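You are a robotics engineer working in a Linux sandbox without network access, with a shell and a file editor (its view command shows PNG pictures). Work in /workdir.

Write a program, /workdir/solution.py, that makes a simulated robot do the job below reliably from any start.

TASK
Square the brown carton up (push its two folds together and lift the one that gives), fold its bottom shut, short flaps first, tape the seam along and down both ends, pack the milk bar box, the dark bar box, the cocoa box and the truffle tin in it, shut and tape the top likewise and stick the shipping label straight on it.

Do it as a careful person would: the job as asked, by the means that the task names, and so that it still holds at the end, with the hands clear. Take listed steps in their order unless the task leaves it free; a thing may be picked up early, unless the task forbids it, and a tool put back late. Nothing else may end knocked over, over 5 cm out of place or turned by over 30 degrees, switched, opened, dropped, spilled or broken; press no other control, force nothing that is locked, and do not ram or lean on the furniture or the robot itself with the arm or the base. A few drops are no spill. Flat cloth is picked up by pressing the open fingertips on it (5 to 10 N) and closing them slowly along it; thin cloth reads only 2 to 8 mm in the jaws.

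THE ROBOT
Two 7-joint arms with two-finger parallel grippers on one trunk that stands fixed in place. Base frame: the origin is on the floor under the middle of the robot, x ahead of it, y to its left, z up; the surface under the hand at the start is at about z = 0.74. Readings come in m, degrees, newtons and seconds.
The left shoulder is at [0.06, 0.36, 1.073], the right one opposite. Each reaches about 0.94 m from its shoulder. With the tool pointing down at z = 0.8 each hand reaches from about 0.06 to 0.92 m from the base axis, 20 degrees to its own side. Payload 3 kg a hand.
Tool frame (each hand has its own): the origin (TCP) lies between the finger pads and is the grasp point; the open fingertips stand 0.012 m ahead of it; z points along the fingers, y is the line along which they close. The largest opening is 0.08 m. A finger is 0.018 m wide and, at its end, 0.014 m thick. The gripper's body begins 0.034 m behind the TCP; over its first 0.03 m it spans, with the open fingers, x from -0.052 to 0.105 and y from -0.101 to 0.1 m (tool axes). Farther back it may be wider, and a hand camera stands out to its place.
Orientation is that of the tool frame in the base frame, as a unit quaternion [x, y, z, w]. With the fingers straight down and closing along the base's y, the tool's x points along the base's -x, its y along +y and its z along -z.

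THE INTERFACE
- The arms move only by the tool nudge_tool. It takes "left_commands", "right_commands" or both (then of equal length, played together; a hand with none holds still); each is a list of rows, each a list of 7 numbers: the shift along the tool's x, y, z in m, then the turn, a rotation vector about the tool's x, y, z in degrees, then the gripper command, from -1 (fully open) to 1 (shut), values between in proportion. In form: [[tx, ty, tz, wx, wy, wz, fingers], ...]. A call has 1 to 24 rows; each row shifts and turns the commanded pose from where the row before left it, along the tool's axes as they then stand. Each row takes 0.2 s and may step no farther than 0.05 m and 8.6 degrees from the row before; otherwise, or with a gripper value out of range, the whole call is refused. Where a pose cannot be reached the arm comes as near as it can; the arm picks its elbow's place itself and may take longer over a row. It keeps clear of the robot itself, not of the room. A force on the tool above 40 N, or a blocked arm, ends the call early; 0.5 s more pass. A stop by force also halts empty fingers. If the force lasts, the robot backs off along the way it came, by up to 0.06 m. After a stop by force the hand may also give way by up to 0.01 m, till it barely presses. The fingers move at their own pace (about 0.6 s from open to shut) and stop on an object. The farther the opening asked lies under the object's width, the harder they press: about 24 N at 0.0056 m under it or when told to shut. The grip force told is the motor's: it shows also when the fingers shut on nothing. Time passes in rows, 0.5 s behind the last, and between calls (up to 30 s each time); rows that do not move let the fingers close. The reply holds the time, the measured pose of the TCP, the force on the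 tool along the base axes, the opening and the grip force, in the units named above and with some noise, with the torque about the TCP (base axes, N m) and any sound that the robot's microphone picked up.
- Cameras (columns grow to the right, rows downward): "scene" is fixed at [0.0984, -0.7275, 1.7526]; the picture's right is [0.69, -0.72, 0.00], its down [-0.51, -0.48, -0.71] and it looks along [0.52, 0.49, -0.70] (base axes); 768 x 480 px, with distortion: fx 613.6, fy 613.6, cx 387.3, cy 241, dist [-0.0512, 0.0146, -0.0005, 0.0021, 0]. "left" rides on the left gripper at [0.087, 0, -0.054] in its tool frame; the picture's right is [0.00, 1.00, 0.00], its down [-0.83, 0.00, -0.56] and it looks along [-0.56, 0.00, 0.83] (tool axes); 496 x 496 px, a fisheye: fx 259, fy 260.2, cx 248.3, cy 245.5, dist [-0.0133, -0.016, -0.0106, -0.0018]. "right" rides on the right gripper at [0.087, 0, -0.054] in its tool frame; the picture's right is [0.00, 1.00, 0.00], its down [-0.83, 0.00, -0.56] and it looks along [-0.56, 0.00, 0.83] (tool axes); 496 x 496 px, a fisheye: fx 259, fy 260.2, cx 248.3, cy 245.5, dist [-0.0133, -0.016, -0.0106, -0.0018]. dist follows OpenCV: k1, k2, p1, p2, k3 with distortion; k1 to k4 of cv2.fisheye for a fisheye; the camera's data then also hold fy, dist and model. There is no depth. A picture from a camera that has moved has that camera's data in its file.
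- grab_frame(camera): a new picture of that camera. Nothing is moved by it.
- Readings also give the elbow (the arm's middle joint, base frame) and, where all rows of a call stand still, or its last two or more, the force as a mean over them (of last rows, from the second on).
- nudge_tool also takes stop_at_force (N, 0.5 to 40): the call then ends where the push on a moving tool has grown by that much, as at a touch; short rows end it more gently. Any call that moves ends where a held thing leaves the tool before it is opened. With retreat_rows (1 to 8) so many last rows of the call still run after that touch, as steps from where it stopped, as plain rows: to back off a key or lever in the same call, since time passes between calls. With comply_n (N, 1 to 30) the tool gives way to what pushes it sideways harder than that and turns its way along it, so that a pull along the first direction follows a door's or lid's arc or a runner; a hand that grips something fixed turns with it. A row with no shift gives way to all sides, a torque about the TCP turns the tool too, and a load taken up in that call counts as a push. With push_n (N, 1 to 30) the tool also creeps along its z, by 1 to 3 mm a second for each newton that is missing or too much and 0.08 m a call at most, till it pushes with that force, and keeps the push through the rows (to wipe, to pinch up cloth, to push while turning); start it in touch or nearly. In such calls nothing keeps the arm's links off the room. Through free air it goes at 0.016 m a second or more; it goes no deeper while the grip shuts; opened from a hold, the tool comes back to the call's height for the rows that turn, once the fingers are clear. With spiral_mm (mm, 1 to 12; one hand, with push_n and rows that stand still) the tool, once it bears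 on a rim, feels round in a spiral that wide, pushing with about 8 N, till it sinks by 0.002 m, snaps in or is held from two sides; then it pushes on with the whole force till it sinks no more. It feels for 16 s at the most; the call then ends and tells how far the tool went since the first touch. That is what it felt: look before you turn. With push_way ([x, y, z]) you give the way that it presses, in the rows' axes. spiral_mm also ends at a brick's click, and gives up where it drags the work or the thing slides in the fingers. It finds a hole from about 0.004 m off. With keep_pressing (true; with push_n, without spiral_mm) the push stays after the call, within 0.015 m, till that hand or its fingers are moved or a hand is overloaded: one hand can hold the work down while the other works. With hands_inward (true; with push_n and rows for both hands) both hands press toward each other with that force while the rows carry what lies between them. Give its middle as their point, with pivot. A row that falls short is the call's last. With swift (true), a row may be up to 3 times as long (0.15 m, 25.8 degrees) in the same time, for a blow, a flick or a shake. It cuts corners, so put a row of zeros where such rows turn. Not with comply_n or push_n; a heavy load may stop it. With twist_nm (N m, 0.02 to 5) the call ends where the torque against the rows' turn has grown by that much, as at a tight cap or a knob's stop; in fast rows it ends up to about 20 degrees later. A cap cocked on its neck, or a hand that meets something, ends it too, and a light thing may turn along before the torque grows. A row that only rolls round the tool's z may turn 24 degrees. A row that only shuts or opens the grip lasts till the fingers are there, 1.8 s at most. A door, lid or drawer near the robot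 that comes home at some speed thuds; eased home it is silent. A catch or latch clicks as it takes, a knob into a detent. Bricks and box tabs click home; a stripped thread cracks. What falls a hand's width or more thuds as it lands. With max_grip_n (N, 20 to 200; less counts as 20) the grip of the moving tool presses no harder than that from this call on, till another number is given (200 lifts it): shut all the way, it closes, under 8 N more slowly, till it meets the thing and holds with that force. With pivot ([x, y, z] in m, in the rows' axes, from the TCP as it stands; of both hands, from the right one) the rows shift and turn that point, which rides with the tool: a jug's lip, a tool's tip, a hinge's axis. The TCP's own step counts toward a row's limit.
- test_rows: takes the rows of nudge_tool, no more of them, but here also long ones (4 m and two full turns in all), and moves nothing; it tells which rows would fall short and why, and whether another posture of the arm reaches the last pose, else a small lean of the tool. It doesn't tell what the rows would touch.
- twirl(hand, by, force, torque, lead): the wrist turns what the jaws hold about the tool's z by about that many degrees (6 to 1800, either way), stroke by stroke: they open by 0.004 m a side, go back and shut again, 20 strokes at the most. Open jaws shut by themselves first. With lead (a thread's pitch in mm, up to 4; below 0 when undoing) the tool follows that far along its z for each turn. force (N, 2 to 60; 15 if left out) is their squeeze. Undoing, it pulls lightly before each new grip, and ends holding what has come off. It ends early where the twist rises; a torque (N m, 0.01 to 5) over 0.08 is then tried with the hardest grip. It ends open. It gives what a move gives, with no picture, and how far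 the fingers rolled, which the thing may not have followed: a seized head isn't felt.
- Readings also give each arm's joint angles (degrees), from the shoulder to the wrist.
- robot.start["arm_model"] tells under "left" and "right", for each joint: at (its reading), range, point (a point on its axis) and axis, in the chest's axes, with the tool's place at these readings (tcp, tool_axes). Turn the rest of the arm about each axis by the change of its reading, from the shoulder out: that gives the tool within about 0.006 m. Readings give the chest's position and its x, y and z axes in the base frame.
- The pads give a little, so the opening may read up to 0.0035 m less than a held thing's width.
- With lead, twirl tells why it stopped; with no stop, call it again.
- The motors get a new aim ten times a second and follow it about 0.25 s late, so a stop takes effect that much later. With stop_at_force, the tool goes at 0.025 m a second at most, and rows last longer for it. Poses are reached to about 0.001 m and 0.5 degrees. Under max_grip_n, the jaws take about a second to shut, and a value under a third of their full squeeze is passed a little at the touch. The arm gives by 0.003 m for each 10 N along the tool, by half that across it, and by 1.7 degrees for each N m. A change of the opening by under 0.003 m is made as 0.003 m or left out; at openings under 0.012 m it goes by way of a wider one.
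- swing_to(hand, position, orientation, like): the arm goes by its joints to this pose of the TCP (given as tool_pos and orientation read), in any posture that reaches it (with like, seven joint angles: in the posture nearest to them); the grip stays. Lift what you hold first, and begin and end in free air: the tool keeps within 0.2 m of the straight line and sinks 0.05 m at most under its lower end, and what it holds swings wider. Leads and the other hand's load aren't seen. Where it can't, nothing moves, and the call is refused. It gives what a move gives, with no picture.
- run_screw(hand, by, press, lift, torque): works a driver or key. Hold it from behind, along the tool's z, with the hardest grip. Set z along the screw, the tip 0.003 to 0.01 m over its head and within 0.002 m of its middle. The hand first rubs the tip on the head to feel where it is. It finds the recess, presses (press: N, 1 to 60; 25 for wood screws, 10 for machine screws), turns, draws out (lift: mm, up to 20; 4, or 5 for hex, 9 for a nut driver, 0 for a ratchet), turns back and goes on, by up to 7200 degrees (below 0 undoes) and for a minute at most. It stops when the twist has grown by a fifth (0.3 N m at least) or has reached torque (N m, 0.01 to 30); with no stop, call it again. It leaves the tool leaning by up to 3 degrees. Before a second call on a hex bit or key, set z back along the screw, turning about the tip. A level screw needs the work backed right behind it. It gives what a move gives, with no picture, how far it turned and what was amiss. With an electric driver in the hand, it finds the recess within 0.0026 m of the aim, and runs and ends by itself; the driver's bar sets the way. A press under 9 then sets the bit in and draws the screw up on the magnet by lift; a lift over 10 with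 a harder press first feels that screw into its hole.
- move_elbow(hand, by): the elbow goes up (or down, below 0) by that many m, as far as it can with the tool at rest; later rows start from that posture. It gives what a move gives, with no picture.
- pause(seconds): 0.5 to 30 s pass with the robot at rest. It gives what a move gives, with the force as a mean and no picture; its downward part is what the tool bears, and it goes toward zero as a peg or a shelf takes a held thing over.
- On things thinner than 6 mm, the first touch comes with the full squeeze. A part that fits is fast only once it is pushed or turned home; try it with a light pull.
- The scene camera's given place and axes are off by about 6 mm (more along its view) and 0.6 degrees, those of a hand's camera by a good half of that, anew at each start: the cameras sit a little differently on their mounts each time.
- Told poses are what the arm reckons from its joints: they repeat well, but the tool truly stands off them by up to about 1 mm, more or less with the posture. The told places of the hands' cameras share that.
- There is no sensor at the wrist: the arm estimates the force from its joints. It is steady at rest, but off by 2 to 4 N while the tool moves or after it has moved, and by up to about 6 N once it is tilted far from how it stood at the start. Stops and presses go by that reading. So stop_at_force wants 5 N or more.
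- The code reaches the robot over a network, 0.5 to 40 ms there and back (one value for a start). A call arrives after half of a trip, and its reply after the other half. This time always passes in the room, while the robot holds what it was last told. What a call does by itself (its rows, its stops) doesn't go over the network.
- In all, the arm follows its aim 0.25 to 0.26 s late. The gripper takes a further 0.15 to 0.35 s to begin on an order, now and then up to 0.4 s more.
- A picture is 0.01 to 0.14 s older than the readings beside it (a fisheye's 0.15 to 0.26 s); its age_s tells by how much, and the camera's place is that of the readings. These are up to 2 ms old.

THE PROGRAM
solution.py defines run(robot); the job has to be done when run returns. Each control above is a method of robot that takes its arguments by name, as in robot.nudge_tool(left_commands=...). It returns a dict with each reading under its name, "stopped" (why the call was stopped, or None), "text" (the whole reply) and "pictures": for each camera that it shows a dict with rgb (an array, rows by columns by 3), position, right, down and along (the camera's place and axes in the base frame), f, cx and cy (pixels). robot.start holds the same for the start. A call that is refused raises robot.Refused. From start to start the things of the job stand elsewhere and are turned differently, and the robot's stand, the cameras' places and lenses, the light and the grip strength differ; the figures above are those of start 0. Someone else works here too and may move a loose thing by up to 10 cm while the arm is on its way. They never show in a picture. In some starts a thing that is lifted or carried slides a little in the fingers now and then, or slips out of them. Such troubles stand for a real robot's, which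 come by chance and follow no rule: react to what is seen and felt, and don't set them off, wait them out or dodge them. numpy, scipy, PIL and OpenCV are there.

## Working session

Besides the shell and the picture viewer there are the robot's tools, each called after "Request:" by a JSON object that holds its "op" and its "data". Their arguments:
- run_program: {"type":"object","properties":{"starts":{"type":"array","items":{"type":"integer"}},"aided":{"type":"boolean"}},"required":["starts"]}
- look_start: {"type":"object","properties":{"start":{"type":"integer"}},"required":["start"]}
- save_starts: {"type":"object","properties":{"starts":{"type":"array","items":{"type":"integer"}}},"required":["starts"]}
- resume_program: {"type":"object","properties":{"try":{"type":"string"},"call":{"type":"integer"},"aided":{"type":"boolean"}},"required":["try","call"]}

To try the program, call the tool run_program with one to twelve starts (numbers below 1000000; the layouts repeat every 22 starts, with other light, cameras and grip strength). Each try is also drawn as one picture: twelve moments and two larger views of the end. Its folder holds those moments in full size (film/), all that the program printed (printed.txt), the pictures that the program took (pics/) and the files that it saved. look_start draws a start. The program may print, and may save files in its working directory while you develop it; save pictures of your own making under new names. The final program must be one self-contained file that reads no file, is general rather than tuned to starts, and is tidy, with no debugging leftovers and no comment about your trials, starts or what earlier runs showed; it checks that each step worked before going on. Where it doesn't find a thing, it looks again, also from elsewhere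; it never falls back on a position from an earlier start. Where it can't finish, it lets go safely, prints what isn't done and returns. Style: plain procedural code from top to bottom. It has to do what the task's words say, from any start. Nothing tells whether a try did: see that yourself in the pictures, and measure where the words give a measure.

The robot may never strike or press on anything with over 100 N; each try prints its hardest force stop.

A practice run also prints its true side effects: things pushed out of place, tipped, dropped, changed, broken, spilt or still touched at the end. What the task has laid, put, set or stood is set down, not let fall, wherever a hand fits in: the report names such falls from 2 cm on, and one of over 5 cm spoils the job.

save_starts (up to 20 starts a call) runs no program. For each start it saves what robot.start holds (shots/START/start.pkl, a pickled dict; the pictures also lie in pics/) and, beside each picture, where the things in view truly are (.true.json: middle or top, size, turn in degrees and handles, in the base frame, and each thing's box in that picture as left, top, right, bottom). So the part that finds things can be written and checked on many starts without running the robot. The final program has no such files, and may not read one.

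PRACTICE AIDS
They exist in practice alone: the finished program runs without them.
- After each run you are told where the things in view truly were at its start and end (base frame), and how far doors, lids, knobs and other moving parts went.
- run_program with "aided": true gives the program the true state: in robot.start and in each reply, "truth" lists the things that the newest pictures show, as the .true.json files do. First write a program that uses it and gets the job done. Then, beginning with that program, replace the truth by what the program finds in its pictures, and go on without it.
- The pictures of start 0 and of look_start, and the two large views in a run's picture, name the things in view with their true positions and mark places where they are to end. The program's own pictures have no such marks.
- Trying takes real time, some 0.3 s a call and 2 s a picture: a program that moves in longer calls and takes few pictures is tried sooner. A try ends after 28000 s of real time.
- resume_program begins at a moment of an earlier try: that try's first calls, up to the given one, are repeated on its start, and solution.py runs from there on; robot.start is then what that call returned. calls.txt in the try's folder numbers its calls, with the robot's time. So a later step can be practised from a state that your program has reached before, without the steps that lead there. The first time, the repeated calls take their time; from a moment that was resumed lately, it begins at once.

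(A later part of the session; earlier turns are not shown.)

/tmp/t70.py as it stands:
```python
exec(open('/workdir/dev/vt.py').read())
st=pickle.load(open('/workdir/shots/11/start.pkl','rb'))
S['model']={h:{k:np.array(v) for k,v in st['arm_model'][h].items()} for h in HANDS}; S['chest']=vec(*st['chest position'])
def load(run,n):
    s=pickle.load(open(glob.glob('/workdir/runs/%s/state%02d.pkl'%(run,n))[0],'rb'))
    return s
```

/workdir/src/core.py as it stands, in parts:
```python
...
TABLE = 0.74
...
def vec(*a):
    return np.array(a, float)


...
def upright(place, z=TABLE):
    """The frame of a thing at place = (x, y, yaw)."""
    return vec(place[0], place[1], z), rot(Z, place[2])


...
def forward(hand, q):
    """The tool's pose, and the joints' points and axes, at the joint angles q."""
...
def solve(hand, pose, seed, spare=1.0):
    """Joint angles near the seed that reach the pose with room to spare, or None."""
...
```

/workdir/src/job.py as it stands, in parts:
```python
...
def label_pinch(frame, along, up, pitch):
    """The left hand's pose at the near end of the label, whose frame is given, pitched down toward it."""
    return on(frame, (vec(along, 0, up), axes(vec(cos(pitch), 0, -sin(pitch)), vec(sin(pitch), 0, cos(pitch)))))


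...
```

```bash
cd /workdir; grep -h -A1 "TROUBLE.*take_label" runs/*/log.txt | cut -c1-200; cat > /tmp/t78.py <<'E'
exec(open('/tmp/t70.py').read())
def sv(h,q):
    (p,R),pts,l=forward(h,np.array(q,float)); J=np.vstack([np.cross(l,p-pts).T,0.3*l.T]); return np.linalg.svd(J)[1][-1].round(3)
print(sv('left',[0,63,17,79,-39,-8,-77]),sv('left',[23,53,15,86,-19,42,-31]),sv('left',[4,6,2,118,0,56,6]))
for lab in ((0.874,0.068,-31),(0.88,0.1,0),(0.91,-0.05,-11),(0.915,0.199,16),(0.832,0.075,-2)):
    f=upright(lab,TABLE+0.075)
    for seed in ((45,25,-35,118,-25,0,-45),(-19,33,34,109,-43,-4,-74),(-40,45,70,109,-70,20,-74)):
        q=solve('left',label_pinch(f,-0.041,0.02,40),vec(*seed),0.4); print(lab,None if q is None else (q.astype(int),sv('left',q)))
E
python3 /tmp/t78.py; grep -n "^62[0-3] " runs/099_start79/calls.txt
```

```text
#644 TROUBLE expect:23 < go:184 < set_jaws:204 < take_label:1571 < stick_label:1582 < attempt:1660 a move was stopped: stopped in row 1 (left hand): the force on the tool passed its limit at 40 N (the
#644 dp[0. 0. 0.] dr[0. 0. 0.] F[1 1 1] g0.4/36 [ 50  66 -36  76 -19   2 -23] dp[ 0.1 -0.2  1. ] dr[-0.1 -0.  -0. ] F[ 2 -2 -2] g80.0/0 [ -6 -16   5 133   8  57 -49]
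--
#622 TROUBLE expect:23 < go:188 < set_jaws:208 < take_label:1836 < stick_label:1847 < attempt:1922 a move was stopped: stopped in row 1 (left hand): the force on the tool passed its limit at 40 N (the
#622 dp[0. 0. 0.] dr[0. 0. 0.] F[ 0  0 -2] g0.6/0 [  0  63  17  79 -39  -8 -77] dp[-0.1  0.   0. ] dr[0.1 0.  0. ] F[0 0 0] g80.0/0 [  7 -16  -7 133   4  57 -46]
0.059 0.108 0.139
(0.874, 0.068, -31) (array([  0,  64,  17,  77, -46,  -8, -70]), np.float64(0.05))
(0.874, 0.068, -31) (array([  0,  63,  17,  78, -43,  -9, -72]), np.float64(0.053))
(0.874, 0.068, -31) (array([-13,  72,  38,  70, -89,   3, -46]), np.float64(0.039))
(0.88, 0.1, 0) (array([ 41,  63, -33,  83, -15,  -6, -36]), np.float64(0.086))
(0.88, 0.1, 0) (array([ 42,  64, -33,  84,  -7,  -7, -43]), np.float64(0.093))
(0.88, 0.1, 0) (array([  -8,   64,   37,   75, -113,   29,    4]), np.float64(0.085))
(0.91, -0.05, -11) (array([ 33,  80, -16,  43, -16,  11, -48]), np.float64(0.041))
(0.91, -0.05, -11) (array([ 32,  80, -15,  42, -18,  11, -47]), np.float64(0.04))
(0.91, -0.05, -11) (array([ 11,  86,  40,  35, -90,  27, -31]), np.float64(0.03))
(0.915, 0.199, 16) (array([ 39,  67, -39,  78, -10,   2, -28]), np.float64(0.099))
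(0.915, 0.199, 16) (array([ 41,  69, -40,  78,   0,   2, -36]), np.float64(0.109))
(0.915, 0.199, 16) (array([ -10,   65,   35,   71, -107,   38,    7]), np.float64(0.094))
(0.832, 0.075, -2) (array([ 51,  60, -39,  94, -16, -12, -32]), np.float64(0.09))
(0.832, 0.075, -2) (array([ 50,  60, -35,  95,  -1, -12, -46]), np.float64(0.098))
(0.832, 0.075, -2) (array([ -10,   59,   40,   86, -119,   32,   12]), np.float64(0.093))
620:620 1012.7 s nudge_tool
621:621 1015.0 s nudge_tool
622:622 1015.9 s nudge_tool
623:623 1016.0 s grab_frame
```

```bash
cd /workdir; ls; ls src; wc -l src/*.py solution.py; cat src/mk.py
```

```text
dev
pics
runs
shots
solution.py
src
start0
tools_show.py
core.py
devlog.py
devrun.py
devvision.py
dry.py
job.py
mk.py
truthfind.py
vision.py
x1.py
x10.py
x2.py
x3.py
x4.py
x5.py
x6.py
x7.py
x8.py
x9.py
   255 src/core.py
    45 src/devlog.py
    43 src/devrun.py
    48 src/devvision.py
    55 src/dry.py
  1212 src/job.py
    14 src/mk.py
    67 src/truthfind.py
   443 src/vision.py
    27 src/x1.py
    11 src/x10.py
    33 src/x2.py
    11 src/x3.py
    21 src/x4.py
    24 src/x5.py
     9 src/x6.py
    34 src/x7.py
    55 src/x8.py
     4 src/x9.py
  2050 solution.py
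  4461 total
"""mk.py truth|vision [last] [run step] [extra.py] : build solution.py"""
import sys,glob,pickle
a=sys.argv[1:]
extra=[x for x in a if x.endswith('.py')]; a=[x for x in a if not x.endswith('.py')]
last=int(a[1]) if len(a)>1 else 99
res=b''
if len(a)>3:
    f=glob.glob('/workdir/runs/%s*/**/state%02d.pkl'%(a[2],int(a[3])),recursive=True)[0]; res=open(f,'rb').read()
    print('resume',f.split('/')[3],'call',pickle.loads(res)[1]['S']['calls']-1)
m=pickle.load(open('/workdir/shots/11/start.pkl','rb'))['arm_model']
src=lambda n:open('/workdir/src/'+n).read()
s=src('core.py')+src('devlog.py')+src('vision.py')+src('job.py')+src('devvision.py')+src('devrun.py')+''.join(src(x) for x in extra)+'\nLAST = %d\nRESUME = %r\nMODEL = %r\n'%(last,res,m)
open('/workdir/solution.py','w').write(s)
compile(s,'s','exec')
```

```bash
cd /workdir; cat src/core.py
```

```text
"""Erect a flat carton, tape its bottom, pack four goods, tape its top and label it."""
import math
import re

import cv2
import numpy as np
from scipy.ndimage import map_coordinates
from scipy.optimize import least_squares
from scipy.spatial.transform import Rotation

X, Y, Z = np.eye(3)
HANDS = ('left', 'right')
TABLE = 0.74
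S = {}  # what is known of the robot and of the things on the table


class Trouble(Exception):
    """A step did not go as planned."""


def expect(condition, complaint):
    if not condition:
        raise Trouble(complaint)


# ---------------------------------------------------------------- poses: (place, axes)

def vec(*a):
    return np.array(a, float)


def unit(v):
    return v / np.linalg.norm(v, axis=-1, keepdims=True)


def sin(deg):
    return math.sin(math.radians(deg))


def cos(deg):
    return math.cos(math.radians(deg))


def rot(axis, deg):
    K = np.array([[0, -axis[2], axis[1]], [axis[2], 0, -axis[0]], [-axis[1], axis[0], 0]])
    return np.eye(3) + sin(deg) * K + (1 - cos(deg)) * K @ K


def turn_between(A, B):
    """Rotation vector in degrees, in A's axes, that turns A into B."""
    return np.degrees(Rotation.from_matrix(A.T @ B).as_rotvec())


def axes(z, y):
    z = unit(z)
    y = unit(y - z * (y @ z))
    return np.column_stack([np.cross(y, z), y, z])


def on(frame, pose):
    return frame[0] + frame[1] @ pose[0], frame[1] @ pose[1]


def shifted(pose, by):
    return pose[0] + by, pose[1]


def backed(pose, by):
    return shifted(pose, -by * pose[1][:, 2])


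def at_height(pose, z):
    return vec(pose[0][0], pose[0][1], z), pose[1]


def upright(place, z=TABLE):
    """The frame of a thing at place = (x, y, yaw)."""
    return vec(place[0], place[1], z), rot(Z, place[2])


def blend(a, b, k):
    turn = Rotation.from_rotvec(np.radians(turn_between(a[1], b[1])) * k).as_matrix()
    return a[0] + (b[0] - a[0]) * k, a[1] @ turn


def span(a, b, step):
    return np.linspace(a, b, math.ceil(abs(b - a) / step) + 1)


def grid(*ranges):
    return np.stack(np.meshgrid(*ranges, indexing='ij'), -1).reshape(-1, len(ranges))


# ---------------------------------------------------------------- the arms' kinematics

def forward(hand, q):
    """The tool's pose, and the joints' points and axes, at the joint angles q."""
    model = S['model'][hand]
    R, t, points, lines = np.eye(3), S['chest'], [], []
    for angle, point, axis in zip(q - model['at'], model['point'], unit(model['axis'])):
        points.append(R @ point + t)
        lines.append(R @ axis)
        turn = rot(axis, angle)
        t, R = t + R @ (point - turn @ point), R @ turn
    return (R @ model['tcp'] + t, R @ model['tool_axes'].T), np.array(points), np.array(lines)


def solve(hand, pose, seed, spare=1.0):
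    """Joint angles near the seed that reach the pose with room to spare, or None."""
    low, high = S['model'][hand]['range'].T + spare * np.array([(5, 5, 5, 26, 5, 5, 28), (-5, -5, -5, -6, -5, -5, -22)])
    q = np.clip(seed, low, high)
    for _ in range(40):
        (p, R), points, lines = forward(hand, q)
        miss = np.r_[pose[0] - p, 0.3 * Rotation.from_matrix(pose[1] @ R.T).as_rotvec()]
        if np.linalg.norm(miss) < 5e-4:
            return q
        J = np.vstack([np.cross(lines, p - points).T, 0.3 * lines.T])
        for _ in range(2):
            dq = np.degrees(J.T @ np.linalg.solve(J @ J.T + 2e-4 * np.eye(6), miss))
            J = J * ~((dq < 0) & (q <= low) | (dq > 0) & (q >= high))
        q = np.clip(q + dq * min(1, 20 / (np.abs(dq).max() + 1e-9)), low, high)
    return None


def natural(hand, pose):
    """A first guess at the joint angles for a hand that points roughly down."""
    mirror = 1 if hand == 'left' else -1
    reach = pose[0] - S['chest'] - S['model'][hand]['point'][0]
    bearing = mirror * math.degrees(math.atan2(reach[1], reach[0]))
    roll = mirror * math.degrees(math.atan2(-pose[1][1, 0], -pose[1][0, 0])) - bearing
    return vec(-bearing, 30, 0, 100, 0, 55, (roll + 225) % 360 - 225)


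def posture(hand, pose, spare=1.0):
    return solve(hand, pose, natural(hand, pose), spare)


# ---------------------------------------------------------------- moving

def call(name, **arguments):
    """Use one of the robot's controls and note what it tells."""
    try:
        reply = getattr(S['robot'], name)(**arguments)
    except S['robot'].Refused as refusal:
        raise Trouble('%s was refused: %s' % (name, refusal))
    note(reply)
    return reply


def note(reply):
    S['heard'] += ' '.join(re.findall(r'heard:.*', reply['text']))
    if 'left_tool_pos' in reply:
        S['reply'] = reply
        for hand in HANDS:
            S['at'][hand] = vec(*reply[hand + '_tool_pos']), Rotation.from_quat(reply[hand + '_orientation']).as_matrix()
    log_reply(reply)  # DEV


def reading(hand, name):
    return np.array(S['reply']['%s_%s' % (hand, name)])


def go(left=None, right=None, step=0.045, turn=8.0, touch=None):
    """Lead the hands through their lists of poses, in step with each other.

    With touch (N) the move ends at such a contact; the result tells whether it ran to its end."""
    ways = {hand: [S['aim'][hand]] + list(way) for hand, way in zip(HANDS, (left, right)) if way}
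    stations = []
    for leg in zip(*[zip(way, way[1:]) for way in ways.values()]):
        count = max(max(np.linalg.norm(b[0] - a[0]) / step, np.linalg.norm(turn_between(a[1], b[1])) / turn) for a, b in leg)
        count = max(1, math.ceil(count - 1e-6))
        stations += [{hand: blend(a, b, (i + 1) / count) for hand, (a, b) in zip(ways, leg)} for i in range(count)]
    while stations:
        rows = {}
        for hand in ways:
            poses = [S['aim'][hand]] + [station[hand] for station in stations[:24]]
            jaws = float(np.clip(1 - S['jaws'][hand] / 0.04, -1, 1))
            rows[hand + '_commands'] = [[*map(float, a[1].T @ (b[0] - a[0])), *map(float, turn_between(a[1], b[1])), jaws]
                                        for a, b in zip(poses, poses[1:])]
        reply = call('nudge_tool', **rows, **({'stop_at_force': touch} if touch else {}))
        short = re.search(r'out of reach.*?row (\d+)', reply['text'])
        if not reply['stopped'] and not short:
            S['aim'].update(stations[:24][-1])
            stations = stations[24:]
            continue
        S['aim'].update({hand: S['at'][hand] for hand in ways})
        if reply['stopped']:
            expect(touch and 'as was asked' in reply['stopped'], 'a move was stopped: %s' % reply['stopped'])
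            return False
        row = int(short.group(1))
        expect(all(np.linalg.norm(stations[row - 1][hand][0] - S['at'][hand][0]) < 0.012 for hand in ways), 'a pose is out of reach')
        rest = {hand: [station[hand] for station in stations[row:]] for hand in ways}
        return go(**rest, step=step, turn=turn, touch=touch) if stations[row:] else True
    return True


def go_one(hand, *way, **options):
    return go(**{hand: way}, **options)


def go_both(*pairs, **options):
    return go([pair[0] for pair in pairs], [pair[1] for pair in pairs], **options)


def set_jaws(**openings):
    """Open or shut the named hands' jaws where they stand."""
    S['jaws'].update(openings)
    go(**{hand: [S['aim'][hand]] * 4 for hand in openings})


def settle(hand):
    """In free air: make up for what the hand stands off the pose that it was led to."""
    pose, S['aim'][hand] = S['aim'][hand], S['at'][hand]
    if np.linalg.norm(pose[0] - S['at'][hand][0]) > 0.001 or np.linalg.norm(turn_between(pose[1], S['at'][hand][1])) > 0.4:
        go_one(hand, pose)


def route(hand, pose, like=None):
    """Poses on a straight way to this one that turn the way round that the wrist allows, and the joint angles at its end."""
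    goal = posture(hand, pose, 0.4) if like is None else solve(hand, pose, vec(*like), 0.4)
    expect(goal is not None, 'the %s arm cannot reach a pose' % hand)
    q, p = reading(hand, 'joint angles'), S['aim'][hand][0]
    shares = np.linspace(0, 1, 2 + int(np.abs(goal - q).max() / 20))[1:-1]
    return [(p + (pose[0] - p) * k, forward(hand, q + (goal - q) * k)[0][1]) for k in shares] + [pose], goal


def travel(hand, pose, like=None):
    """Go through free air to a pose, and there into the posture planned for it."""
    way, goal = route(hand, pose, like)
    go_one(hand, *way)
    if np.abs(goal - reading(hand, 'joint angles')).max() > (25 if like else 50):
        log('swing', hand, pose[0], reading(hand, 'joint angles').astype(int), goal.astype(int))  # DEV
        reply = call('swing_to', hand=hand, position=pose[0].tolist(), like=goal.tolist(),
                     orientation=Rotation.from_matrix(pose[1]).as_quat().tolist())
        S['aim'][hand] = S['at'][hand]
        expect(not reply['stopped'], 'a swing was stopped: %s' % reply['stopped'])
    S['aim'][hand] = S['at'][hand]


def camera_pose(target, bearing, tilt, distance):
    """The tool's pose that has its camera look at the target along a bearing, tilted up from straight down."""
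    level = rot(Z, bearing)
    along = level @ vec(sin(tilt), 0, -cos(tilt))
    R = axes(along, level @ Y) @ axes(vec(-0.56, 0, 0.83), Y).T
    return target - along * distance - R @ vec(0.087, 0, -0.054), R


def aim_camera(hand, target, bearing, tilt, distance):
    """Have a hand's camera look at the target from this direction, or from the nearest one that the arm reaches."""
    for swing, lean in sorted(grid(range(-45, 46, 15), (0, -8, 8)), key=np.linalg.norm):
        pose = camera_pose(target, bearing + swing, tilt + lean, distance)
        if posture(hand, pose, 0.4) is not None:
            break
    if swing or lean: log('other look', hand, target, bearing, tilt, swing, lean)  # DEV
    travel(hand, pose)
```

```bash
cd /workdir; cat src/vision.py
```

```text
# ---------------------------------------------------------------- pictures

# A colour's hue and its spread in degrees, its least saturation, and a mix of red, green and blue that shows its edges.
TINTS = {'board': (60, 28, 0.2, (1, 0, -1)), 'orange': (55, 22, 0.55, (1, 0, -1)), 'green': (116, 25, 0.45, (0, 1, -1)),
         'blue': (-95, 35, 0.25, (-0.5, -0.5, 1)), 'red': (0, 24, 0.45, (1, -0.5, -0.5))}


def placed(frame, points):
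    return points @ frame[1].T + frame[0]


def brick(low, high):
    return grid(*zip(low, high))


def drum(x, y, radius, low, high):
    return np.array([(x + radius * cos(a), y + radius * sin(a), z) for a in range(0, 360, 18) for z in (low, high)])


def eye(view):
    """The camera's true pose: the told one, corrected for how it sits on its mount."""
    return on(view['pose'], S['mounts'][view['hand']])


def project(view, points):
    p, R = eye(view)
    d = (points - p) @ R
    radius = np.hypot(d[..., 0], d[..., 1]) + 1e-9
    angle = np.minimum(np.arctan2(radius, d[..., 2]), 1.3)
    scale = angle * np.polyval([*view['dist'][::-1], 1], angle ** 2) / radius
    return d[..., :2] * scale[..., None] * view['focus'] + view['centre']


def sample(image, pixels):
    return map_coordinates(image, [pixels[..., 1], pixels[..., 0]], order=1)


def rim(view, solid):
    """The corners, in order, that make up a convex solid's outline."""
    p = eye(view)[0]
    along = unit(solid.mean(0) - p)
    d = (solid - p) @ axes(along, np.cross(along, vec(0.3, 0.5, 0.81)))
    return cv2.convexHull((1000 * d[:, :2] / np.maximum(d[:, 2:], 0.005)).astype(np.float32), returnPoints=False)[:, 0]


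def paint(view, solids):
    image = np.zeros(view['rgb'].shape[:2], np.uint8)
    for solid in solids:
        loop = solid[rim(view, solid)]
        loop = loop[:, None] + (np.roll(loop, -1, 0) - loop)[:, None] * np.linspace(0, 0.8, 5)[:, None]
        cv2.fillPoly(image, [np.round(project(view, loop.reshape(-1, 3)) * 16).astype(np.int32)], 1, shift=4)
    return image.astype(np.float32)


def make_view(hand, shot, tool, opening):
    """A picture with its colours set against the table's grey and the hand's own parts masked."""
    rgb = shot['rgb'].astype(np.float32)
    view = {'hand': hand, 'rgb': rgb, 'focus': vec(shot['f'], shot['fy']), 'centre': vec(shot['cx'], shot['cy']), 'dist': shot['dist'],
            'pose': (vec(*shot['position']), np.column_stack([shot['right'], shot['down'], shot['along']])), 'tool': tool, 'tints': {}}
    own = [brick((-0.02, -0.101, -0.06), (0.02, 0.101, -0.033))]
    for side in (1, -1):
        inner = side * (opening / 2 - 0.001)
        own += [np.vstack([brick((-0.01, inner, -0.008), (0.01, inner + side * 0.016, 0.013)),
                           brick((-0.011, inner + side * 0.008, -0.034), (0.011, inner + side * 0.028, -0.02))])]
    rows, columns = np.indices(rgb.shape[:2])
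    lit = np.hypot(columns - shot['cx'], rows - shot['cy']) < 1.03 * shot['f']
    hidden = cv2.dilate(paint(view, [placed(tool, solid) for solid in own]), np.ones((5, 5)))
    view['free'] = (lit & (hidden == 0) & (np.cumsum(hidden, 0) < 60)).astype(np.float32)
    pixels = project(view, grid(span(0.6, 0.95, 0.01), span(-0.8, 0.25, 0.01), [TABLE]))
    table = np.column_stack([sample(rgb[..., i], pixels) for i in range(3)])[sample(view['free'], pixels) > 0.9] + 1
    chroma = -np.diff(np.log(table))
    if hand not in S['greys']:
        cast = np.zeros(2)
        for limit in (0.3, 0.12, 0.06):
            off = np.linalg.norm(chroma - cast, axis=1)
            plain = off <= max(limit, np.quantile(off, 0.1))
            cast = np.median(chroma[plain], 0)
        S['greys'][hand] = cast, np.median(table[plain, 1])
    cast, level = S['greys'][hand]
    level = np.median(np.r_[table[np.linalg.norm(chroma - cast, axis=1) < 0.06, 1], np.full(100, level)])
    view['rgb'] = rgb / (level * np.exp(vec(cast[0], 0, -cast[1]))).astype(np.float32)
    return view


def picture(hand):
    call('pause', seconds=0.5)
    shot = call('grab_frame', camera=hand)['pictures'][hand]
    keep_shot(hand, shot)  # DEV
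    return make_view(hand, shot, S['at'][hand], float(reading(hand, 'finger_gap')))


def tinted(view, tint):
    """Where a view has this colour, and a signal whose steepest fall marks the colour's edge."""
    if tint not in view['tints']:
        rgb = cv2.GaussianBlur(view['rgb'], (0, 0), 0.8)
        if tint == 'white':
            signal = cv2.morphologyEx(rgb.min(2), cv2.MORPH_CLOSE, np.ones((7, 7)))
            mask = signal > 1.3
        else:
            hue, spread, least, mix = TINTS[tint]
            a, b = np.moveaxis(-np.diff(np.log(rgb + 0.05)), 2, 0)
            mask = (np.hypot(a, b) > least) & (a * cos(hue) + b * sin(hue) > np.hypot(a, b) * cos(spread))
            signal = rgb @ np.float32(mix)
        view['tints'][tint] = mask * view['free'], signal
    return view['tints'][tint]


# ---------------------------------------------------------------- fitting shapes to pictures

def match_edges(view, tint, solids, reach):
    """Points on the solids' common outline, each with its normal and the colour's edge that lies on it, if any."""
    ends, shares, first = [], [], 0
    corners = np.vstack(solids)
    pixels = project(view, corners)
    zoom = max(1, 0.35 / np.linalg.norm(corners.mean(0) - view['pose'][0]))
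    for solid in solids:
        loop = first + rim(view, solid)
        for i, j in zip(loop, np.roll(loop, -1)):
            count = int(np.linalg.norm(pixels[i] - pixels[j]) / (4 * zoom) + 0.6)
            ends += [(i, j)] * count
            shares += [(k + 0.5) / count for k in range(count)]
        first += len(solid)
    mix = np.zeros((len(ends), len(corners)))
    ends, shares = np.array(ends, int).reshape(-1, 2), np.array(shares)
    mix[np.arange(len(ends))[:, None], ends] = np.column_stack([1 - shares, shares])
    at = project(view, mix @ corners)
    along = unit(project(view, mix @ corners + 0.01 * (corners[ends[:, 1]] - corners[ends[:, 0]])) - at + 1e-9)
    normal = zoom * np.column_stack([along[:, 1], -along[:, 0]])
    shown = (sample(paint(view, solids), at + 2.5 * normal) < 0.3) & (
        sample(view['free'], at[:, None] + vec(-3, 3)[:, None] * normal[:, None]).min(1) > 0.9)
    mix, at, normal = mix[shown], at[shown], normal[shown]
    steps = np.arange(-reach - 4, reach + 4.1, 0.5)
    mask, signal = (sample(image, at[:, None] + steps[:, None] * normal[:, None]) for image in tinted(view, tint))
    fall = np.maximum(signal[:, :-4] - signal[:, 4:], 0)
    merit = fall[:, 6:-6] * (mask[:, 4:-12] + mask[:, 7:-9] > 0.8) * (mask[:, 16:] < 0.5) / (1 + (steps[8:-8] / reach) ** 2)
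    window = merit.argmax(1)[:, None] + 6 + np.arange(-3, 4)
    weights = np.take_along_axis(fall, window, 1) ** 2 + 1e-9
    offset = (weights * steps[window + 2]).sum(1) / weights.sum(1)
    found = merit.max(1, initial=0) > 0.025
    return mix[found], normal[found] / zoom ** 2, (at + offset[:, None] * normal)[found], len(at)


def edge_misses(views, solids, matches):
    """How many pixels the outline lies off its edges, but for what a blurred lens adds all round."""
    corners = np.vstack(solids)
    misses = np.concatenate([((project(view, mix @ corners) - target) * normal).sum(1)
                             for view, (mix, normal, target, _) in zip(views, matches)])
    return misses - 0.7 * np.clip(misses, -2, 2).sum() / max(len(misses), 1)


def fit(views, tint, shape, start, slack, reaches=(10, 5, 3)):
    """Adjust a shape's parameters until its outline lies on the colour's edges; also returns the share that does."""
    x = start
    for reach in reaches:
        matches = [match_edges(view, tint, shape(x), reach) for view in views]
        x = least_squares(lambda x: np.r_[edge_misses(views, shape(x), matches), (x - start) / slack], x, x_scale=slack,
                          f_scale=reach / 4, loss='soft_l1' if reach > 3 else 'cauchy', xtol=1e-5, ftol=1e-4).x
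    return x, (np.abs(edge_misses(views, shape(x), matches)) < 1.5).sum() / max(12, sum(match[3] for match in matches))


def share(views, tint, points):
    """The share of the points, in their last axis, that show the colour."""
    seen = coloured = 0
    for view in views:
        pixels = project(view, points)
        seen = seen + sample(view['free'], pixels).sum(-1)
        coloured = coloured + sample(tinted(view, tint)[0], pixels).sum(-1)
    return coloured / np.maximum(seen, 0.3 * points.shape[-2])


def filled(views, tint, solid):
    """How much of a solid shows the colour, in the view that has most of it."""
    return max(sample(tinted(view, tint)[0], project(view, 0.7 * solid + 0.3 * solid.mean(0))).mean() for view in views)


def search(views, tint, solids, places):
    """Of the places (x, y, yaw), those where the solids best fill, and do not exceed, a patch of the colour."""
    def scores(points, places):
        turn = np.exp(1j * np.radians(places[:, 2:])) * (points[:, 0] + 1j * points[:, 1])
        world = np.stack([turn.real + places[:, :1], turn.imag + places[:, 1:2], np.broadcast_to(points[:, 2], turn.shape)], -1)
        return share(views, tint, world)

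    dice, corners = np.random.default_rng(0), np.vstack(solids)
    inner = np.array([dice.dirichlet(np.full(len(solid), 1.5 / len(solid))) @ solid for solid in solids * 60][:60])
    ways = np.array([vec(cos(a), sin(a), 0) for a in range(0, 3600, 137)])
    loop = corners[cv2.convexHull(np.float32(1000 * corners[:, :2]), returnPoints=False)[:, 0]]
    loop = np.vstack([loop + (np.roll(loop, 1, 0) - loop) * k for k in (0, 0.25, 0.5, 0.75)])
    outward = unit((loop - corners.mean(0)) * vec(1, 1, 0))
    outer = (loop + 0.022 * outward)[(ways @ outward.T).argmax(1)]
    for count in (8, 60):
        places = places[np.argsort(0.6 * scores(outer[:count], places) - scores(inner[:count], places))[:1500]]
    ranked, best = places, []
    while len(ranked) and len(best) < 4:
        best.append(ranked[0])
        ranked = ranked[(np.abs(ranked - ranked[0]) > (0.025, 0.025, 25)).any(1)]
    return best


def locate(views, tint, shape, guess, places, rest=(), slack=()):
    """Fit a shape at its guessed place, else wherever its colour shows among the places.

    Its parameters are its place and then the rest, each of which may be off by about its slack.
    Returns them, or None if it is not seen, and the share of its outline that is."""
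    slack = np.r_[0.02, 0.02, 12, slack]
    best = (None, 0) if guess is None else fit(views, tint, shape, np.r_[guess, rest], slack)
    if best[1] < 0.75:
        for place in search(views, tint, shape(np.r_[0, 0, 0, rest]), places):
            best = max(best, fit(views, tint, shape, np.r_[place, rest], slack, (10, 8, 5, 3)), key=lambda result: result[1])
            if best[1] > 0.75:
                break
    S['support'] = best[1]  # DEV
    return best if best[1] > 0.45 else (None, 0)


# ---------------------------------------------------------------- what the things look like

SIDES = (-X, X, Y, -Y)


def flap_solid(side, a, angle, end=1):
    """A flap of the carton, opened to the angle a, on the wall at that side and on its upper (1) or lower (-1) end."""
    cross = vec(cos(a), sin(a), 0)
    if side[0]:
        out = side[0] * vec(sin(a), -cos(a), 0)
        root, half = side * 0.11 + 0.0018 * out + end * 0.047 * Z, 0.0735 * cross
    else:
        out = side
        root, half = side[1] * 0.075 * cross + 0.0018 * out + end * 0.051 * Z, 0.109 * X
    along, normal = end * cos(angle) * Z - sin(angle) * out, cos(angle) * out + end * sin(angle) * Z
    return root + brick((-1, 0, -0.0018), (1, 0.075, 0.0018)) @ np.array([half, along, normal])


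def carton_solids(frame, a, upper, lower):
    """The walls as one solid, and the flaps at both ends."""
    cross, out = vec(cos(a), sin(a), 0), vec(sin(a), -cos(a), 0)
    walls = [u * 0.11 * X + v * 0.075 * cross + w * Z + 0.0036 * skin
             for u, v, w in grid((1, -1), (1, -1), (0.0515, -0.0515)) for skin in (v * Y, u * out)]
    flaps = [flap_solid(side, a, angle, end) for end, angles in ((1, upper), (-1, lower)) for side, angle in zip(SIDES, angles)]
    return [placed(frame, solid) for solid in [np.array(walls)] + flaps]


def lying_shape(x):
    return carton_solids(lying_frame(x[:3], x[3]), x[3], np.zeros(4), np.zeros(4))


def good_shape(name):
    half = S['halves'][name]
    solid = drum(0, 0, half[0], -half[2], half[2] - 0.001) if 'tin' in name else brick(-half, half)
    return lambda x: [placed(good_frame(name, np.r_[x[:2], 0, x[3:]] if 'tin' in name else x), solid + half[2] * Z)]


def gun_handle():
    return np.vstack([brick((-0.153, -0.024, -0.014), (-0.025, -0.008, 0.014)), brick((-0.15, -0.027, -0.014), (-0.028, -0.005, 0.014)),
                      brick((-0.15, -0.024, -0.017), (-0.028, -0.008, 0.017))])


def gun_shape(lie):
    """Its red parts: the handle, and as much of the roll's hub as shows when it lies this way."""
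    handle, hub = gun_handle(), drum(0.038, 0.01, 0.0345, 0.024 * cos(lie), 0.026 * cos(lie))
    short = np.minimum(handle, (-0.036, 1, 1))
    solids = {0: (handle, hub), 180: (short, np.maximum(hub[hub[:, 1] > 0.02], (-1, 0.022, -1)))}.get(lie, [handle])
    return lambda x: [placed(gun_frame(x, lie), solid) for solid in solids]


def label_shape(height):
    return lambda x: [placed(upright(x, height), brick((-0.057, -0.038, 0), (0.057, 0.038, 0.0002)))]


def box_shape(floored):
    return lambda x: carton_solids(upright(x, TABLE + centre_height(floored)), x[3], x[4:], np.full(4, 90 * floored))


# ---------------------------------------------------------------- finding the things

def find_pads(views):
    """The middles of the two black finger pads, which stay dark whatever lies behind them in the views."""
    brightest = cv2.GaussianBlur(np.max([view['rgb'].mean(2) for view in views], 0), (0, 0), 1)
    _, _, sizes, middles = cv2.connectedComponentsWithStats((brightest < 0.75).astype(np.uint8))
    middles = middles[(sizes[:, 4] > 1000) & (sizes[:, 4] < 2100)]
    pads = placed(views[0]['tool'], np.array([(0, 0.0442, 0.003), (0, -0.0442, 0.003)]))
    return [(pad, middle) for pad in pads for middle in middles if np.linalg.norm(project(views[0], pad) - middle) < 30]


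def calibrate(views, things):
    """Find how a camera sits on its mount, from its finger pads and from things (tint, shape, place) seen in its views."""
    def misses(x):
        S['mounts'][views[0]['hand']] = x[:3], Rotation.from_rotvec(x[3:6]).as_matrix()
        errors = [0.5 * (x - start) / slack] + [0.5 * (project(views[0], pad) - middle) for pad, middle in pads] * 50
        for (_, shape, _), place, matched in zip(things, x[6:].reshape(-1, 3), matches):
            errors.append(edge_misses(views, shape(place), matched))
        return np.concatenate(errors)

    pads, things = find_pads(views), [thing for thing in things if thing[2] is not None]
    x = start = np.concatenate([np.zeros(6)] + [place for _, _, place in things])
    slack = np.r_[0.0025, 0.0025, 0.003, 0.006, 0.006, 0.006, np.tile((0.02, 0.02, 12), len(things))]
    for reach in (5, 3):
        matches = [[match_edges(view, tint, shape(place), reach) for view in views]
                   for (tint, shape, _), place in zip(things, x[6:].reshape(-1, 3))]
        x = least_squares(misses, x, x_scale=slack, loss='soft_l1', f_scale=0.7, ftol=1e-4).x
        misses(x)
    log('mount', views[0]['hand'], (x[:6] * [1e3, 1e3, 1e3, 57.3, 57.3, 57.3]).round(1), len(pads), len(things))  # DEV


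def find_edges(views):
    """The table's near edge (x) and its left one (y): where other greys than its own begin."""
    def edge(steps, points):
        other = seen = 0
        for view in views:
            pixels = project(view, points)
            rgb, free = np.stack([sample(view['rgb'][..., i], pixels) for i in range(3)]), sample(view['free'], pixels)
            other = other + (free * (np.abs(rgb.mean(0) - 1.05) > 0.35) * (np.ptp(rgb, axis=0) < 0.25)).sum(1)
            seen = seen + free.sum(1)
        return steps[np.cumprod(other < 0.65 * seen)[1:].sum()]

    xs, ys = span(0.66, 0.45, 0.004), span(0.15, 0.55, 0.004)
    return (edge(xs, grid(xs, span(-0.1, 0.25, 0.01), [TABLE]).reshape(len(xs), -1, 3)),
            edge(ys, grid(span(0.6, 0.98, 0.01), ys, [TABLE]).reshape(-1, len(ys), 3).swapaxes(0, 1)))


def places_in(xs, ys, yaws):
    return grid(span(*xs, 0.015), span(*ys, 0.015), yaws)


def find_lying(views, place, a):
    """The place of the carton that lies on a wall, and the angle to which it is opened."""
    x = locate(views, 'board', lying_shape, place, places_in((0.55, 0.92), (-0.42, 0.1), span(-60, 68, 8)), a, 6)[0]
    return None if x is None else (x[:3], x[3])


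def likely_flaps(views, shape, x):
    """The flaps' angles that best explain the carton's colour in the views."""
    x, angles = x.copy(), span(-90, 90, 8)
    for i in range(4, 8):
        scores = -4 * np.abs(angles - x[i])
        trials = [shape(np.r_[x[:i], angle, x[i + 1:]]) for angle in angles]
        for view in views:
            gain = (2 * tinted(view, 'board')[0] - view['free']) * (1 - paint(view, trials[0][:i - 3] + trials[0][i - 2:]))
            scores = scores + [(gain * paint(view, [solids[i - 3]])).sum() for solids in trials]
        if abs(angles[scores.argmax()] - x[i]) > 10:
            x[i] = angles[scores.argmax()]
    return x[4:]


def find_box(views, box):
    """The standing carton's place, skew and flaps, from what they are expected to be."""
    shape, slack = box_shape(box['floored']), vec(3, 6, 6, 6, 6)
    places = places_in((0.52, 0.88), (-0.4, 0.02), box['place'][2] + span(-60, 60, 10))
    x, best = np.r_[box['place'], box['a'], box['flaps']], 0
    for _ in range(3):
        found, support = locate(views, 'board', shape, x[:3], places, x[3:], slack)
        if support > best:
            x, best, box = found, support, dict(box, place=found[:3], a=found[3], flaps=found[4:])
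        elif best:
            break
        flaps = likely_flaps(views, shape, x)
        if (flaps == x[4:]).all():
            break
        x = np.r_[x[:4], flaps]
    S['support'] = best  # DEV
    return box if best else None


def good_places(name):
    return places_in((0.52, 1.0), (-0.25, 0.48), [0] if 'tin' in name else range(0, 180, 15))


def find_good(views, name, guess=None):
    place, prop = (None, ()) if guess is None else (guess[:3], guess[3:])
    place = locate(views, GOOD_TINTS[name], lambda x: good_shape(name)(np.r_[x, prop]), place, good_places(name))[0]
    return None if place is None else np.r_[place, prop]


def find_fallen(views, name):
    """The place of a good that may have come down on any face, or be propped on something; notes how it lies."""
    def trial(order, up):
        S['halves'][name] = half_size(name)[list(order)]
        prop = () if up is None else (up, 0, 0)
        place, support = locate(views, GOOD_TINTS[name], good_shape(name), None, good_places(name), prop, (0.01, 12, 12)[:len(prop)])
        log('fallen', order, up, place, 'q%.2f' % support)  # DEV
        return support - (0.05 + 0.002 * np.abs(place[4:]).max() if prop and support else 0), place, S['halves'][name]

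    orders = [(0, 1, 2)] if 'tin' in name else [(0, 1, 2), (0, 2, 1), (1, 2, 0)]
    _, place, S['halves'][name] = max((trial(order, up) for order in orders for up in (None, 0.01, 0.036)), key=lambda result: result[0])
    return place


def find_gun(views, guess=None):
    """The gun's place and how it lies."""
    def handle(x):
        return [placed(upright(x, TABLE + 0.025), gun_handle() + vec(0.089, 0.016, 0))]

    def guesses():
        yield from [guess] if guess else []
        for middle in search(views, 'red', handle(np.zeros(3)), places_in((0.52, 1.04), (-0.95, 0.05), range(0, 180, 10))):
            middle = fit(views, 'red', handle, middle, slack)[0]
            for lie, turn in grid(list(GUN_LIES), (0, 180)):
                yaw = (middle[2] + turn + 180) % 360 - 180
                x, y, z = placed(gun_frame((0, 0, yaw), lie), vec(-0.092, -0.016, 0))
                camera = eye(views[0])[0]
                spot = camera[:2] + (middle[:2] - camera[:2]) * (camera[2] - z) / (camera[2] - TABLE - 0.025)
                yield vec(spot[0] - x, spot[1] - y, yaw), lie

    slack, best = vec(0.02, 0.02, 12), (0.62, None)
    for place, lie in guesses():
        place, support = fit(views, 'red', gun_shape(lie), place, slack, (10, 8, 5, 3))
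        fills = [filled(views, 'red', solid) for solid in gun_shape(lie)(place)]
        if lie % 180:
            fills.append(2.2 * filled(views, 'orange', placed(gun_frame(place, lie), drum(0.038, 0.01, 0.06, -0.02, 0.02))))
            support *= 0.85
        support *= min(0.8, *fills) / 0.8
        best = max(best, (support, (place, lie)), key=lambda result: result[0])
        S['support'] = best[0]  # DEV
        if support > 0.8:
            break
    return best[1]


def find_label(views, guess=None):
    return locate(views, 'white', label_shape(TABLE + 0.075), guess, places_in((0.74, 1.0), (-0.15, 0.35), range(-60, 61, 10)))[0]


def find_stuck_label(views, guess):
    places = places_in(guess[0] + vec(-0.09, 0.09), guess[1] + vec(-0.09, 0.09), range(-90, 90, 10))
    return locate(views, 'white', label_shape(TABLE + 0.105), guess, places)[0]


def share_inside(view, name):
    """The share of the carton's inside that shows a good's colour."""
    points = grid(span(-0.1, 0.1, 0.005), span(-0.065, 0.065, 0.005), [0.0])
    return share([view], GOOD_TINTS[name], placed(box_frame(), points))


def bare_stretches(view):
    """The stretches of the seam and the near wall whose colour is no deeper than that of the board beside them."""
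    def depth(across):
        pixels = project(view, placed(box_frame(), spots[:, None] + across[:, None] * Y))
        red, blue = (sample(view['rgb'][..., i], pixels).mean(1) + 0.05 for i in (0, 2))
        return np.log(red / blue)

    spots = np.array([(SEAM * (5.5 - i) / 12, 0, 0.0528) for i in range(12)] + [(-0.114, 0, 0.042 - 0.018 * i) for i in range(3)])
    return set(3 + np.flatnonzero(depth(span(-0.014, 0.014, 0.004)) - depth(span(0.036, 0.06, 0.004)) < 0.28))
```

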